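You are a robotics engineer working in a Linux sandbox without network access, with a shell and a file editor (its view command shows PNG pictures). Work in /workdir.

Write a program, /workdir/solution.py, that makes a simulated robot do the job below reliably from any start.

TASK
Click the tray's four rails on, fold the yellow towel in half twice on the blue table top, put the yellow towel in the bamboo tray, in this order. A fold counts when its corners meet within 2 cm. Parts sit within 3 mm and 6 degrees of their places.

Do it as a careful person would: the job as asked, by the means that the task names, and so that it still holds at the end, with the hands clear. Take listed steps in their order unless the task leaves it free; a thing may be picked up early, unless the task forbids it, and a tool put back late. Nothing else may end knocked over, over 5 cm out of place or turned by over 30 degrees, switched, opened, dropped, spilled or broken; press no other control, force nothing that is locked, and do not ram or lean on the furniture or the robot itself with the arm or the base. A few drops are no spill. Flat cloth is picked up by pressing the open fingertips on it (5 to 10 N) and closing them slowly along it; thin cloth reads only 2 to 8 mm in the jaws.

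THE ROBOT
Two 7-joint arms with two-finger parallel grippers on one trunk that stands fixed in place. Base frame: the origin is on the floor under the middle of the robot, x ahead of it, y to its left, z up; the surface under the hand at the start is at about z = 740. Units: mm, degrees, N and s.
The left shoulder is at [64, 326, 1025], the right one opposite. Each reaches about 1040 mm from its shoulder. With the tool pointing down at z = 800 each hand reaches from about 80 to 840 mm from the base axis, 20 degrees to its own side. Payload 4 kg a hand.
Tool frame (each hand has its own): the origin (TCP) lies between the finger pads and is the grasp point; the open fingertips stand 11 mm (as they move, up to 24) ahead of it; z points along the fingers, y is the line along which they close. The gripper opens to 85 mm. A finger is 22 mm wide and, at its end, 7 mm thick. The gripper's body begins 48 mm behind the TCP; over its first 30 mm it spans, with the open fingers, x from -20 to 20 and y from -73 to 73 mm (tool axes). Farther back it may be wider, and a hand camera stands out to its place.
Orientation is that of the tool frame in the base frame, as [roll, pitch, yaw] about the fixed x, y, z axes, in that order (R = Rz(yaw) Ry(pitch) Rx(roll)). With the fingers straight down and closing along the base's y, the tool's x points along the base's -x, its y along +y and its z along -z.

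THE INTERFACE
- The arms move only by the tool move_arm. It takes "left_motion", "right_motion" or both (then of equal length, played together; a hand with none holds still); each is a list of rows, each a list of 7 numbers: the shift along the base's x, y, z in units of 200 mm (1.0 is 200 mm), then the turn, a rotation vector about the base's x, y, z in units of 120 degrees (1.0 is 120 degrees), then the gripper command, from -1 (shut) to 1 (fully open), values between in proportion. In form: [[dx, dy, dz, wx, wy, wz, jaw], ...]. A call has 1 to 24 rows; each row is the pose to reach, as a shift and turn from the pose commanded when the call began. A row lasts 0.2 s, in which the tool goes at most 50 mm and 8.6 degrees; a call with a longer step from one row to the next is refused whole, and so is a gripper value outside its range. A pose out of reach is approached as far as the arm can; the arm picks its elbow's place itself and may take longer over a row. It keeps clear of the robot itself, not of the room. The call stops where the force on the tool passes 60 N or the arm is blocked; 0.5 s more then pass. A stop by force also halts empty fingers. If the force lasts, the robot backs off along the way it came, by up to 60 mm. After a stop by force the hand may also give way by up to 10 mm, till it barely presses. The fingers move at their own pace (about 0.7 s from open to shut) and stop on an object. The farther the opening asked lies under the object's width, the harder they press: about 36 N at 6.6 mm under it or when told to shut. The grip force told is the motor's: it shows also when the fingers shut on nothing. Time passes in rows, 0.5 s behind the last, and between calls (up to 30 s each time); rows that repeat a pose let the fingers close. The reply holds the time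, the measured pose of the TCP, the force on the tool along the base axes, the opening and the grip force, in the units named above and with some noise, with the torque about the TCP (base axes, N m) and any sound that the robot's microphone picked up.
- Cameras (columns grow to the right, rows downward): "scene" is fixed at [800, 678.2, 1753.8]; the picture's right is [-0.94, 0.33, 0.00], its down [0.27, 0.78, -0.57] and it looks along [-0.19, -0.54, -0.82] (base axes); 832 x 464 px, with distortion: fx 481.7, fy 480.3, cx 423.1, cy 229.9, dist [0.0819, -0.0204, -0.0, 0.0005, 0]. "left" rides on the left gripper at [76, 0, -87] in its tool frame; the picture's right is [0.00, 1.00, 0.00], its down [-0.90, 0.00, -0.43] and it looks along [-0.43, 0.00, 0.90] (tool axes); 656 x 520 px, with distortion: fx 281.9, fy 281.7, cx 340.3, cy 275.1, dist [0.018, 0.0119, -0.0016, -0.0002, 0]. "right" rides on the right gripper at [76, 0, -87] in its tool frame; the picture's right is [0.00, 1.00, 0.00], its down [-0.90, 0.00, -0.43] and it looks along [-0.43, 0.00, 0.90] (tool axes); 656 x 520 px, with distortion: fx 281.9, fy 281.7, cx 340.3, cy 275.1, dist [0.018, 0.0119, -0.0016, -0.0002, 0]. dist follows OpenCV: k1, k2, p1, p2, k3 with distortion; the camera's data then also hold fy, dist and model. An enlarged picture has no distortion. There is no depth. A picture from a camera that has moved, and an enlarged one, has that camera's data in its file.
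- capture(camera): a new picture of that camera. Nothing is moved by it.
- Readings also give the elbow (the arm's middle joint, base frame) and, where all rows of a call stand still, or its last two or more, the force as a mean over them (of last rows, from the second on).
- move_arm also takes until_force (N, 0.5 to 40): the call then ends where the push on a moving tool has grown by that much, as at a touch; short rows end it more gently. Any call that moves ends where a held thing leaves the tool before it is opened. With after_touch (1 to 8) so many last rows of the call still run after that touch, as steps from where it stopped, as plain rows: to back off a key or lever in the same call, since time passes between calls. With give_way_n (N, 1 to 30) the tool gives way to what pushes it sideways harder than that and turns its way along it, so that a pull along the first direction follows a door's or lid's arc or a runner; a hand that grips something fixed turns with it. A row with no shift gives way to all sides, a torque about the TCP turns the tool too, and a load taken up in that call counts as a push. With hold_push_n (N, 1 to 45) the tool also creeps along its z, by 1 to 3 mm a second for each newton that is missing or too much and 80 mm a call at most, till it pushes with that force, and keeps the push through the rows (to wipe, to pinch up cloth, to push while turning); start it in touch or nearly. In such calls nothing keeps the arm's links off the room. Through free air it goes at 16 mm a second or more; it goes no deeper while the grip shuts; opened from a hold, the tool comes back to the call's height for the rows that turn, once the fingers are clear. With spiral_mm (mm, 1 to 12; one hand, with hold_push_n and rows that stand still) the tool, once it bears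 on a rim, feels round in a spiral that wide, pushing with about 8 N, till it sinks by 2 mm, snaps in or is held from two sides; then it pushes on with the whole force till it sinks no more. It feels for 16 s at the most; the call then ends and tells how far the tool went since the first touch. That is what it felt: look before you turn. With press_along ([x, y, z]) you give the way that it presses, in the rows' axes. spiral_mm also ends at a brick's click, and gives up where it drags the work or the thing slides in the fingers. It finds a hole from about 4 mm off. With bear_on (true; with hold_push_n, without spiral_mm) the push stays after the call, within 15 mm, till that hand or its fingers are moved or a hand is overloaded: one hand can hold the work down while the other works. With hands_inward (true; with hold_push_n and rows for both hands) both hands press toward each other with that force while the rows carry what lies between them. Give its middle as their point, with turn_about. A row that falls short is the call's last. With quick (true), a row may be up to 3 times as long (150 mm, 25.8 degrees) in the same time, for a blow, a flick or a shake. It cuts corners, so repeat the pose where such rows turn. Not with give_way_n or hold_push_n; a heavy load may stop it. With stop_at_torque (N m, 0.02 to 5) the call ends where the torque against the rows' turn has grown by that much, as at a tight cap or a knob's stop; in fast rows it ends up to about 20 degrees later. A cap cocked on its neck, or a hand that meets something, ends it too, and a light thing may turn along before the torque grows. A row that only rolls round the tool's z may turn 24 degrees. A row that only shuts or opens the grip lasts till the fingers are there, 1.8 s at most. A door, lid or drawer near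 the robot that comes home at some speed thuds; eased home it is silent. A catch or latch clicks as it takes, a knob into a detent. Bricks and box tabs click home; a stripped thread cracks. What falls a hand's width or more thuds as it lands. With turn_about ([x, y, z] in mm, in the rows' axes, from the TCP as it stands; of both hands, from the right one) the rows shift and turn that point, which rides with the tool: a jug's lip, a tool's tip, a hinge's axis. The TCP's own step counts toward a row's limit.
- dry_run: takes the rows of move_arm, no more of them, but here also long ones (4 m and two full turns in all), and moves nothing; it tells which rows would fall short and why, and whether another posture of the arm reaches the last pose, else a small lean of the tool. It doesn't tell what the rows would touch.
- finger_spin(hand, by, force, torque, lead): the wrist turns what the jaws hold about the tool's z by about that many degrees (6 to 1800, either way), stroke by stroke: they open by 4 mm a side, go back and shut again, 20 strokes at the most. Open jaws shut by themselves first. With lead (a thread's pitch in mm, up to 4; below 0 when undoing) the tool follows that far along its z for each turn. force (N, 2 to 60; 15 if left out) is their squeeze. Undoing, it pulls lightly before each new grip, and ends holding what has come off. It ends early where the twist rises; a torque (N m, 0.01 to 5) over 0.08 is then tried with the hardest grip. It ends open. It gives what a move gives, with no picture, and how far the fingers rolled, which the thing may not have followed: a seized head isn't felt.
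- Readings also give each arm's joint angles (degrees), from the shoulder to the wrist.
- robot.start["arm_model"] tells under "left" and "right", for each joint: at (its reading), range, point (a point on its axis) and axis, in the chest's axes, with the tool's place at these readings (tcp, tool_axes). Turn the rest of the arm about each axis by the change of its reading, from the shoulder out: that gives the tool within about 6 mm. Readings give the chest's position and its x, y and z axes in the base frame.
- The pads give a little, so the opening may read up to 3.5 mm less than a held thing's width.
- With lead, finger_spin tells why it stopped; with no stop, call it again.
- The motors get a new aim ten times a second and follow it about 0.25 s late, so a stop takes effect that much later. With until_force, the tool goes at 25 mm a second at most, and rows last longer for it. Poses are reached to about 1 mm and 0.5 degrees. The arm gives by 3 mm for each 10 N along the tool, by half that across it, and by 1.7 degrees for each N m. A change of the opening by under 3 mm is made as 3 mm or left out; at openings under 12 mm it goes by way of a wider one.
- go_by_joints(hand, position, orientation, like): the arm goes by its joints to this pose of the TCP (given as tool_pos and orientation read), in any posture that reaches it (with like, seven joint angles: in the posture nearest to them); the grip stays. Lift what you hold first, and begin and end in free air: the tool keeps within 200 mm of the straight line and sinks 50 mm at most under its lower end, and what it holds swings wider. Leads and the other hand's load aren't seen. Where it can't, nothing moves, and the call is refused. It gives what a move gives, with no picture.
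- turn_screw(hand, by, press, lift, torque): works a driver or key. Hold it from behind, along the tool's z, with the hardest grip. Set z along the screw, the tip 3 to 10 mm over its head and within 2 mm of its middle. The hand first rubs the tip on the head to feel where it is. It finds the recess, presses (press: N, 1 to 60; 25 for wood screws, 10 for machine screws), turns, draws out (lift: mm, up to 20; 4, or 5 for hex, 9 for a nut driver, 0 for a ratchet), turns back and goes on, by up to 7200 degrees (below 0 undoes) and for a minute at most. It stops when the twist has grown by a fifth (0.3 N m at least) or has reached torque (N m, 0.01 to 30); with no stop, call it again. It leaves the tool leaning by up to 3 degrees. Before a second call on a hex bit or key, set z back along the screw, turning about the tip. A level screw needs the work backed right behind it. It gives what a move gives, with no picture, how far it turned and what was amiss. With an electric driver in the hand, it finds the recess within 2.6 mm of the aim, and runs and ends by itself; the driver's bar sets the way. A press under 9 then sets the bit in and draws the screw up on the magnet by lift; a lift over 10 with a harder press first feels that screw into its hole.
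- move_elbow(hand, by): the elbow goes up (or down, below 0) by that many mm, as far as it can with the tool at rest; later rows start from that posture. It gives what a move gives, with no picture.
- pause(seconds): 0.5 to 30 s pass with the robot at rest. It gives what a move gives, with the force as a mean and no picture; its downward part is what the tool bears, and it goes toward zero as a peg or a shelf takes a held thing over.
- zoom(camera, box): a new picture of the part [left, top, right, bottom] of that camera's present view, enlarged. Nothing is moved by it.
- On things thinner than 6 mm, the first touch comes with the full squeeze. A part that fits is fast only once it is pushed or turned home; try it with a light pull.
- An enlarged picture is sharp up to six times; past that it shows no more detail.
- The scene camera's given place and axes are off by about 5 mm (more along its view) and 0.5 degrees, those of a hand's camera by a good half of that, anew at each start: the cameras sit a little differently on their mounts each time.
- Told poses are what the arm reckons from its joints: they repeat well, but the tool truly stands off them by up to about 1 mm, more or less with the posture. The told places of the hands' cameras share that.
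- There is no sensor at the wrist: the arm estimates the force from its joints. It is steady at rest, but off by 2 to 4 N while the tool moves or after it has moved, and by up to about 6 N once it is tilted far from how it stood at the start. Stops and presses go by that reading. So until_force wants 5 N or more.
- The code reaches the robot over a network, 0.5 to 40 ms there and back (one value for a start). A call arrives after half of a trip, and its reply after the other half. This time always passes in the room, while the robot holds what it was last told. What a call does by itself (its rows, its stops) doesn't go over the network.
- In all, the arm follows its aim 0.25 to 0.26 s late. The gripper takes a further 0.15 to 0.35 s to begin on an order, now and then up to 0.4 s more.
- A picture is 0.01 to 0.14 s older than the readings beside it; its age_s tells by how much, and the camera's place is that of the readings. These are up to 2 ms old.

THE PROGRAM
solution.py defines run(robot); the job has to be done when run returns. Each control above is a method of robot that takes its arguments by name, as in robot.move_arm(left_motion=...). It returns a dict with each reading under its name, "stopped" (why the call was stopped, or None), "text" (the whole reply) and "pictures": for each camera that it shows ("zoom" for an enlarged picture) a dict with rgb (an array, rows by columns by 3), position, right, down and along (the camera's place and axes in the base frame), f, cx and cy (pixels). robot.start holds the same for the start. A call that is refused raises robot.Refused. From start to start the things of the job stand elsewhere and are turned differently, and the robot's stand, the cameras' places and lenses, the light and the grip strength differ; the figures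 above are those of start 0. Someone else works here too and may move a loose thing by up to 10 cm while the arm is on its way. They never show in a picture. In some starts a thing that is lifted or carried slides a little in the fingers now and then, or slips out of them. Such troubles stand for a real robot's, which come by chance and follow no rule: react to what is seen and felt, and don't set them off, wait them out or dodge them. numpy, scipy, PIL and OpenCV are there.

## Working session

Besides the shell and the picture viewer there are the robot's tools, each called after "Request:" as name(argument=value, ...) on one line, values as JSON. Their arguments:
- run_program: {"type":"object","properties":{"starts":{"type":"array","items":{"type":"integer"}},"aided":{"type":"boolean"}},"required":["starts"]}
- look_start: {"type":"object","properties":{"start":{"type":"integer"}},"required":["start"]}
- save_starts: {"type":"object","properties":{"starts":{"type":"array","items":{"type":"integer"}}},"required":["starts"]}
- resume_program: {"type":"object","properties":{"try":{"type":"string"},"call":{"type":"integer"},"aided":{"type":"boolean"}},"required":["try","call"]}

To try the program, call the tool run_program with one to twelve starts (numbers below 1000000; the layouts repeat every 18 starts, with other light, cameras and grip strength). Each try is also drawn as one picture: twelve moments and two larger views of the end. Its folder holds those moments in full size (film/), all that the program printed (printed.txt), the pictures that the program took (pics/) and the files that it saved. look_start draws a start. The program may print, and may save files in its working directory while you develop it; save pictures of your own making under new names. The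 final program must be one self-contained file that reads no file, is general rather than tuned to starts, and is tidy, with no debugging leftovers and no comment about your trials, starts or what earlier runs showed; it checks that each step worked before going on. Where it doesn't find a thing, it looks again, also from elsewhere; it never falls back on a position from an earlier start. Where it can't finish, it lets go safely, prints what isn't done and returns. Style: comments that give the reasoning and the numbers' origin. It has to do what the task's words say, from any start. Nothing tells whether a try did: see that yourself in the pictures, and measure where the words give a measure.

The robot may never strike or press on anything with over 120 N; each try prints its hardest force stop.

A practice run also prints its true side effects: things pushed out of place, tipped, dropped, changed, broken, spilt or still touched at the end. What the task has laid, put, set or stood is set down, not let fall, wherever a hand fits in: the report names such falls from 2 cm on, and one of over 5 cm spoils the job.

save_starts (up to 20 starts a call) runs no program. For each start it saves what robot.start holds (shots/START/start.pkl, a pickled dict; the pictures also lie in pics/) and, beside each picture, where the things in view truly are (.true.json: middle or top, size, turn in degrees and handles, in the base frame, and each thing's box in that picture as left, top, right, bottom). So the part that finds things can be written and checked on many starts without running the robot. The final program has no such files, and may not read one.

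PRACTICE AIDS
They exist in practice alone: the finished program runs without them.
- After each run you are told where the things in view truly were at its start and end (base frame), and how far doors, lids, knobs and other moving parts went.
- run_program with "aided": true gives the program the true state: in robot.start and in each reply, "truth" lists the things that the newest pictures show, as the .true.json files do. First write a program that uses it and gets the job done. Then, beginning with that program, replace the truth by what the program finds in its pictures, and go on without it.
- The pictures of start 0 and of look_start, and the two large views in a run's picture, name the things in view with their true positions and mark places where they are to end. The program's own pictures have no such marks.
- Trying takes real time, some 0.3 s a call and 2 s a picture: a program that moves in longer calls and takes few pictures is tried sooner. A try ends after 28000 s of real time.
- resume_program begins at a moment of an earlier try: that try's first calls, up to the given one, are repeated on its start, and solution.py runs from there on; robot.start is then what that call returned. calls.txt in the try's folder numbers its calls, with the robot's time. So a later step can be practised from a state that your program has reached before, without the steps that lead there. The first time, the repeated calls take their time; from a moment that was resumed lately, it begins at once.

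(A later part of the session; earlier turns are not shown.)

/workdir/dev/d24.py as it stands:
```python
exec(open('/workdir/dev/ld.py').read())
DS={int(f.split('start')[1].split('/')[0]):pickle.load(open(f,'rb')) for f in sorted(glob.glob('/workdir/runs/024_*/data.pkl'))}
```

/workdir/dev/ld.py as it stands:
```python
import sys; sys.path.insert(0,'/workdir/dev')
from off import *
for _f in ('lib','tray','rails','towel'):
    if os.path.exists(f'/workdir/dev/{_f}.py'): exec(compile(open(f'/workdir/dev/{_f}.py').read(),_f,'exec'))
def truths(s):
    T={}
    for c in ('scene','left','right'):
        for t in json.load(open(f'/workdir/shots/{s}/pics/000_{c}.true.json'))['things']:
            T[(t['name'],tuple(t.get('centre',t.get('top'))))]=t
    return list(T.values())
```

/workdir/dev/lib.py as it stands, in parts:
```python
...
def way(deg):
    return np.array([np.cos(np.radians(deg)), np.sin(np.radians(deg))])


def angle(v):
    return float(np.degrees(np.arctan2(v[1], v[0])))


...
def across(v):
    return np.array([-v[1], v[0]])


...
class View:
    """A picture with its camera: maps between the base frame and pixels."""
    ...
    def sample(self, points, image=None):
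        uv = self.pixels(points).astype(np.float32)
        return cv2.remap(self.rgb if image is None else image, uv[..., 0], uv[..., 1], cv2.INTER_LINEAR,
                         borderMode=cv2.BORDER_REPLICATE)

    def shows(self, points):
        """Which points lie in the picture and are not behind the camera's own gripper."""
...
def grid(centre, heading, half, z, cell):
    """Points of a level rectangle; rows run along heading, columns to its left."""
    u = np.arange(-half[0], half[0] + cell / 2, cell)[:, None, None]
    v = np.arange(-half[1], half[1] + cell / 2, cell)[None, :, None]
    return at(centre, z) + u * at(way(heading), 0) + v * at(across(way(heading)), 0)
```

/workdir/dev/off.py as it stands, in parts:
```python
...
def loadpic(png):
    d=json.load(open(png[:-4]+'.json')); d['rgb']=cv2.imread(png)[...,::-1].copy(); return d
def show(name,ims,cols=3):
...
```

View /workdir/pics/m.png

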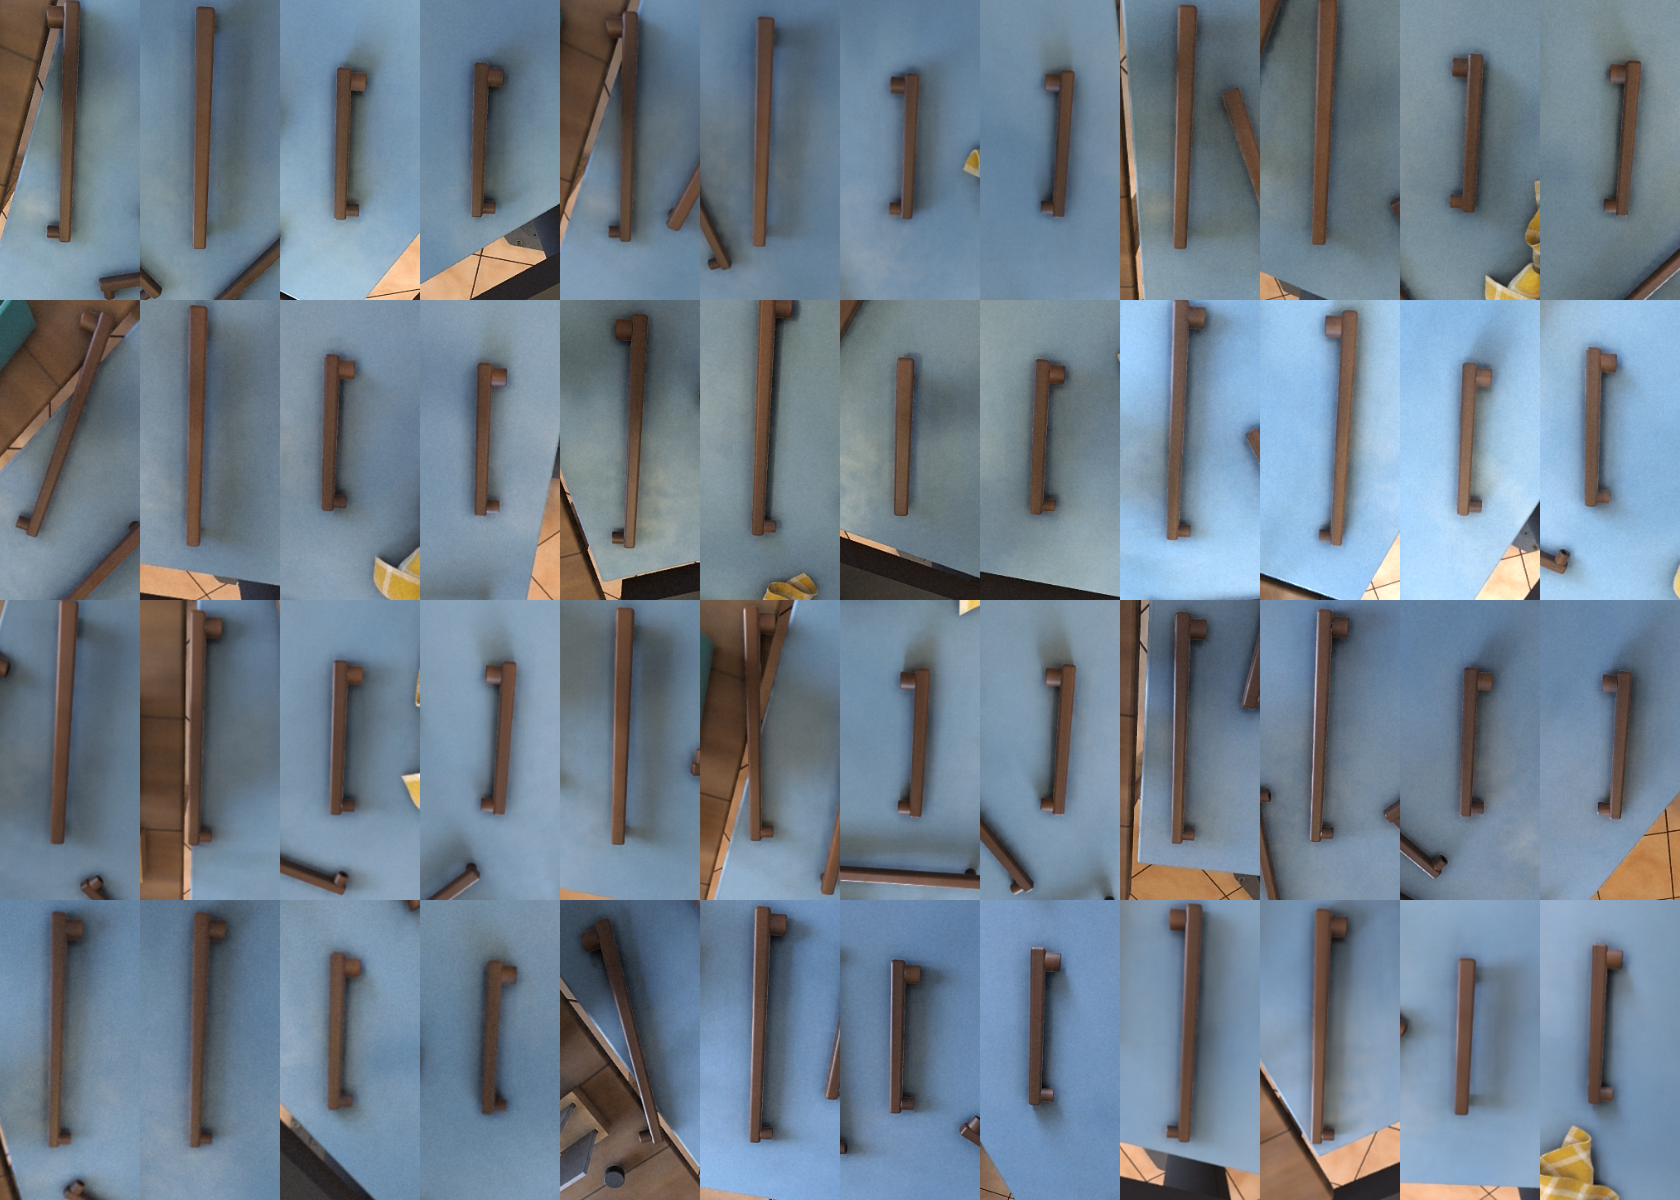

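View /workdir/pics/m2.png

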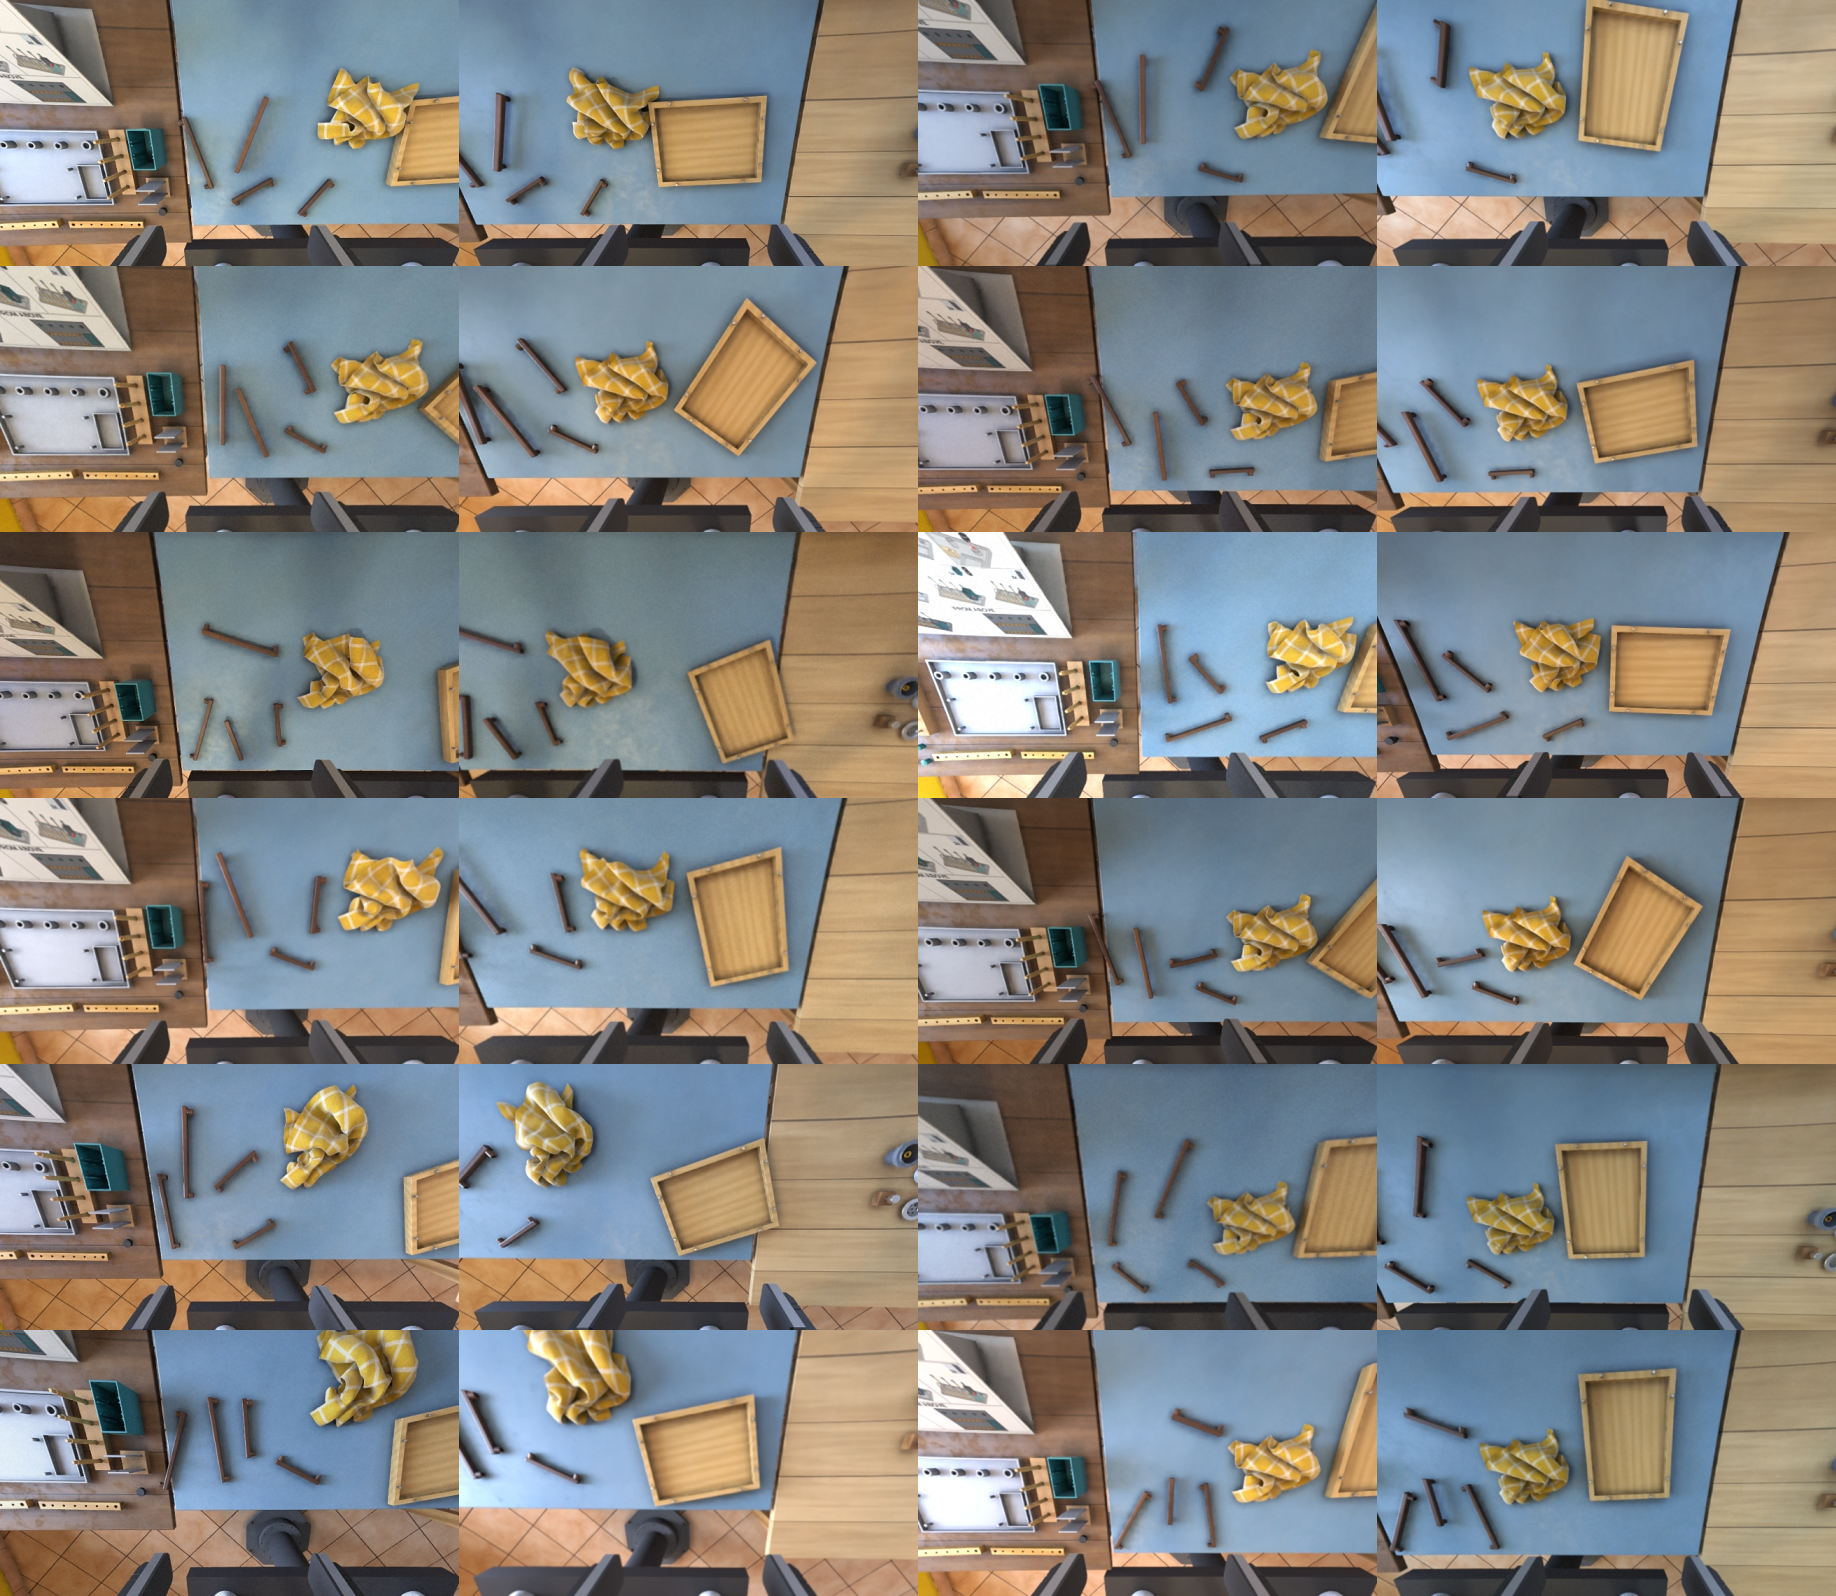

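```bash
cd /workdir && python3 - <<'E'
exec(open('/workdir/dev/d24.py').read())
np.set_printoptions(precision=2)
def tref(v):
    g=grid(np.array([600,0.]),0,(280,500),740,8); L=v.sample(g,v.log)[v.shows(g)]
    b=L[:,2]-L[:,0]; k=(b>np.percentile(b,60))&(b<np.percentile(b,95)); return np.median(L[k],0)
f=lambda d:np.array([d.mean(),d[0]-d[2],d[0]-d[1]])
ims=[]
for s,D in DS.items():
    v=View(D['survey_left']['pic'],opening=85); ref=tref(v); T=D['survey_left']['truth']
    out=[]
    for k in D:
        if k.startswith('rail'):
            t=D[k]['t']; a=way(t['yaw']+(90 if 'long' in t['name'] else 0)); 
            best=None
            for o in (-7,0,7):
                g=grid(np.array(t['centre'][:2])+o*across(a),angle(a),(50,2),752 if t['tilt'] else 764,2); d=(v.sample(g,v.log)-ref).reshape(-1,3).mean(0)
                if best is None or d[0]-d[2]>best[0]-best[2]: best=d
            out.append(f(best))
    tb=[t for t in T+D['survey_right']['truth'] if 'blue' in t['name']]
    print(s,ref,*out)
    d=v.log-ref; ims.append(np.clip(np.dstack([(d[...,0]-d[...,2])*100+30,(d[...,0]-d[...,1])*250+40,d.mean(2)*100+150])[:380],0,255)[::1,::1])
    if tb:
        c=np.array(tb[0]['top'][:2])
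        g=grid(c+[100,520],0,(80,15),740,3); print('   brown',f((v.sample(g,v.log)-ref).reshape(-1,3).mean(0)),end='')
        v=View(D['survey_right']['pic'],opening=85); ref=tref(v); t=truth=[t for t in D['survey_right']['truth'] if 'bamboo' in t['name']][0]
        g=grid(np.array(t['centre'][:2]),0,(50,50),750,3); print(' tray',f((v.sample(g,v.log)-ref).reshape(-1,3).mean(0)),end='')
        t=[t for t in D['survey_right']['truth'] if 'towel' in t['name']][0]
        g=grid(np.array(t['centre'][:2]),0,(50,50),770,3); print(' towel',f(np.median((v.sample(g,v.log)-ref).reshape(-1,3),0)))
show('m',[np.hstack([im[...,0][:,150:500],im[...,1][:,150:500]]) for im in ims],3)
E
```

```text
22 [4.92 5.12 5.23] [-0.69  0.69  0.39] [-0.38  0.8   0.46] [-0.61  0.74  0.42] [-0.59  0.75  0.44]
   brown [-0.5   0.81  0.44] tray [0.08 0.93 0.4 ] towel [-0.18  1.24  0.4 ]
25 [4.77 4.98 5.12] [-0.68  0.68  0.42] [-0.48  0.84  0.49] [-0.72  0.59  0.39] [-0.66  0.74  0.45]
   brown [-0.54  0.83  0.45] tray [0.05 0.9  0.4 ] towel [-0.22  1.25  0.39]
26 [4.9  5.07 5.15] [-0.46  0.78  0.45] [-0.44  0.85  0.48] [-0.66  0.69  0.43] [-0.6   0.73  0.44]
   brown [-0.46  0.79  0.43] tray [0.01 0.93 0.4 ] towel [-0.22  1.3   0.39]
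27 [4.8  4.96 5.07] [-0.47  0.54  0.31] [-0.41  0.85  0.47] [-0.62  0.57  0.35] [-0.47  0.65  0.41]
   brown [-0.6   0.81  0.44] tray [0.05 0.91 0.39] towel [-0.16  1.27  0.38]
28 [4.82 4.97 5.03] [-0.17  0.59  0.34] [-0.45  0.76  0.45] [-0.29  0.66  0.37] [-0.53  0.67  0.39]
   brown [-0.37  0.81  0.44] tray [0.13 0.86 0.38] towel [-0.13  1.21  0.38]
29 [5.02 5.24 5.4 ] [-0.6   0.69  0.42] [-0.49  0.77  0.45] [-0.65  0.7   0.44] [-0.59  0.75  0.45]
   brown [-0.45  0.82  0.45] tray [0.1  0.91 0.4 ] towel [-0.16  1.25  0.4 ]
30 [4.94 5.12 5.24] [-0.55  0.78  0.48] [-0.72  0.73  0.45] [-0.66  0.73  0.46] [-0.65  0.75  0.45]
   brown [-0.55  0.82  0.44] tray [-0.    0.93  0.4 ] towel [-0.28  1.25  0.41]
31 [4.77 4.95 5.08] [-0.45  0.87  0.49] [-0.65  0.82  0.49] [-0.69  0.7   0.42] [-0.61  0.76  0.46]
   brown [-0.52  0.85  0.46] tray [0.01 0.97 0.41] towel [-0.22  1.25  0.4 ]
32 [4.9  5.09 5.25] [-0.55  0.69  0.42] [-0.63  0.71  0.44] [-0.68  0.66  0.41] [-0.54  0.72  0.43]
   brown [-0.46  0.74  0.42] tray [0.01 0.89 0.39] towel [-0.24  1.11  0.38]
33 [4.71 4.91 5.06] [-0.48  0.69  0.42] [-0.53  0.76  0.46] [-0.45  0.75  0.42] [-0.55  0.71  0.43]
   brown [-0.41  0.79  0.45] tray [0.08 0.94 0.41] towel [-0.16  1.25  0.39]
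34 [4.82 5.06 5.27] [-0.71  0.66  0.39] [-0.81  0.71  0.43] [-0.8   0.67  0.41] [-0.76  0.75  0.46]
   brown [-0.54  0.78  0.43] tray [-0.05  0.9   0.38] towel [-0.45  1.11  0.42]
35 [4.98 5.15 5.3 ] [-0.63  0.77  0.47] [-0.44  0.75  0.43] [-0.6   0.77  0.45] [-0.67  0.72  0.45]
   brown [-0.42  0.8   0.44] tray [0.06 0.92 0.4 ] towel [-0.19  1.26  0.39]
```

View /workdir/pics/m.png

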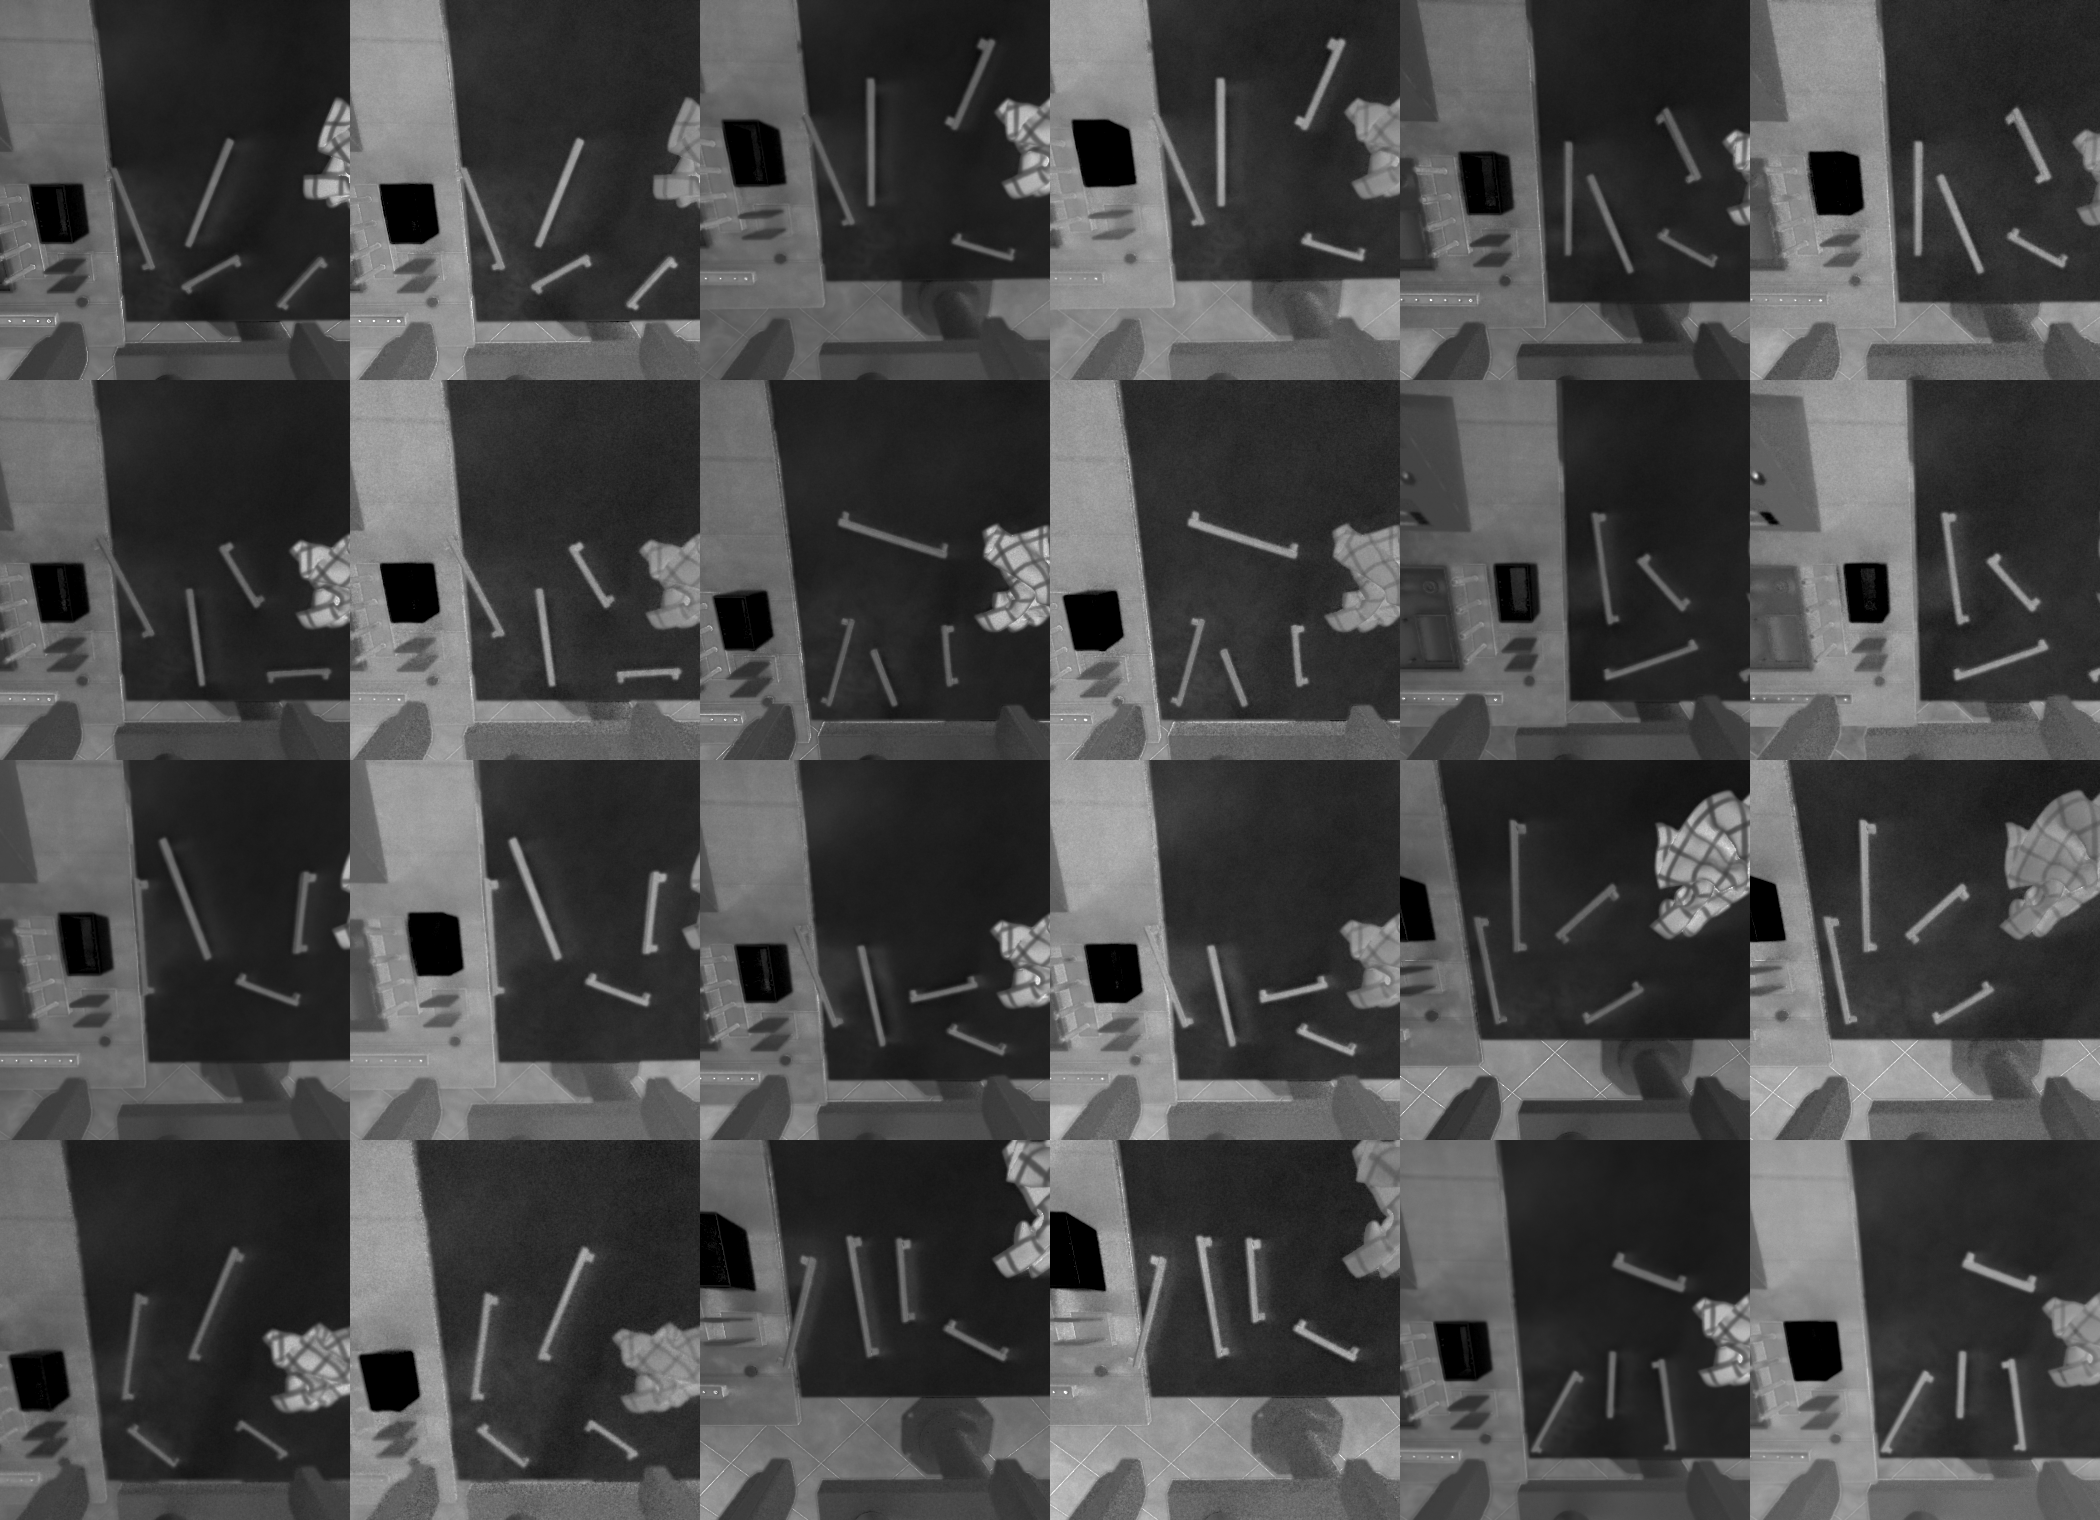

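```bash
cd /workdir && python3 - <<'E'
exec(open('/workdir/dev/d24.py').read())
np.set_printoptions(precision=2)
for s,D in list(DS.items())[:6]:
    tb=[t for k in D for t in D[k]['truth'] if 'blue' in t['name']][0]; c=np.array(tb['top'][:2])
    o={'l':[],'r':[]}
    for k in D:
        v=View(D[k]['pic'],opening=85); g=grid(c,0,(295,470),740,6); L=v.sample(g,v.log)[v.shows(g)]
        r=L[:,0]-L[:,1]; y=L[:,1]-L[:,2]; m=np.abs(r-np.percentile(r,15))<0.08
        o['l' if 'left' in k or 'rail' in k else 'r'].append(np.array([np.median(r[m]),np.median(y[m])]))
    print(s,*o['l'],'|',*o['r'])
for t in DS[30]['survey_left']['truth']: print(t['name'],t.get('centre'),t.get('size'),t.get('yaw'),t.get('foot_top_z'))
ims=[]
for f in ('runs/022_start0/pics/315_right.png','runs/022_start0/pics/309_left.png','runs/021_start0/pics/311_right.png'):
    v=View(loadpic(f)); L=cv2.GaussianBlur(v.log,(0,0),.8); r=L[...,0]-L[...,1]; y=L[...,1]-L[...,2]; m=np.abs(r-np.percentile(r,10))<0.08
    r=r-np.median(r[m]); y=y-np.median(y[m])
    ims+=[v.rgb,np.clip(r*300,0,255),np.clip((r-y)*400+128,0,255)]
show('m',ims,3)
E
grep -n "capture" runs/007_start0/calls.txt | head -30
```

```text
22 [-0.19 -0.1 ] [-0.2  -0.11] [-0.18 -0.1 ] [-0.18 -0.11] [-0.18 -0.11] | [-0.19 -0.13] [-0.18 -0.13] [-0.2  -0.14] [-0.19 -0.14] [-0.19 -0.14]
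25 [-0.19 -0.14] [-0.2  -0.15] [-0.2  -0.14] [-0.18 -0.13] [-0.2  -0.14] | [-0.22 -0.17] [-0.22 -0.17] [-0.23 -0.17] [-0.22 -0.17] [-0.22 -0.16]
26 [-0.15 -0.07] [-0.15 -0.06] [-0.15 -0.06] [-0.16 -0.08] [-0.16 -0.07] | [-0.13 -0.08] [-0.12 -0.07] [-0.15 -0.09] [-0.11 -0.07] [-0.13 -0.07]
27 [-0.14 -0.1 ] [-0.15 -0.12] [-0.14 -0.1 ] [-0.14 -0.11] [-0.15 -0.11] | [-0.17 -0.13] [-0.16 -0.13] [-0.18 -0.14] [-0.16 -0.12] [-0.17 -0.14]
28 [-0.14 -0.05] [-0.13 -0.04] [-0.13 -0.04] [-0.14 -0.06] [-0.13 -0.05] | [-0.13 -0.04] [-0.12 -0.03] [-0.16 -0.08] [-0.12 -0.04] [-0.12 -0.05]
29 [-0.22 -0.15] [-0.22 -0.16] [-0.23 -0.16] [-0.22 -0.15] [-0.22 -0.16] | [-0.15 -0.11] [-0.14 -0.11] [-0.17 -0.12] [-0.13 -0.1 ] [-0.16 -0.12]
bamboo tray [557.0, -399.0, 758.0] [226.0, 300.0, 36.0] 103.0 [740.0, 776.0]
long tray rail [626.0, 284.0, 753.0] [15.0, 210.0, 26.0] -67.0 [740.0, 766.0]
long tray rail [563.0, 366.0, 747.0] [15.0, 210.0, 26.0] 90.0 [740.0, 755.0]
short tray rail [606.0, 68.0, 747.0] [140.0, 15.0, 26.0] -179.0 [740.0, 755.0]
short tray rail [468.0, 121.0, 747.0] [140.0, 15.0, 26.0] -110.0 [740.0, 755.0]
yellow towel [626.0, -103.0, 759.0] None None None
blue table top None [960.0, 615.0] 90.0 None
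bamboo tray None [198.0, 272.0] -77.0 None
2:2 1.6 s capture
4:4 5.4 s capture
6:6 9.4 s capture
8:8 12.9 s capture
14:14 21.8 s capture
20:20 29.1 s capture
23:23 31.1 s capture
28:28 38.3 s capture
30:30 40.6 s capture
37:37 53.1 s capture
44:44 64.1 s capture
47:47 66.2 s capture
52:52 74.9 s capture
54:54 77.4 s capture
60:60 84.9 s capture
66:66 92.4 s capture
69:69 94.3 s capture
74:74 102.5 s capture
76:76 105.8 s capture
83:83 117.4 s capture
90:90 129.4 s capture
93:93 131.3 s capture
98:98 138.5 s capture
```

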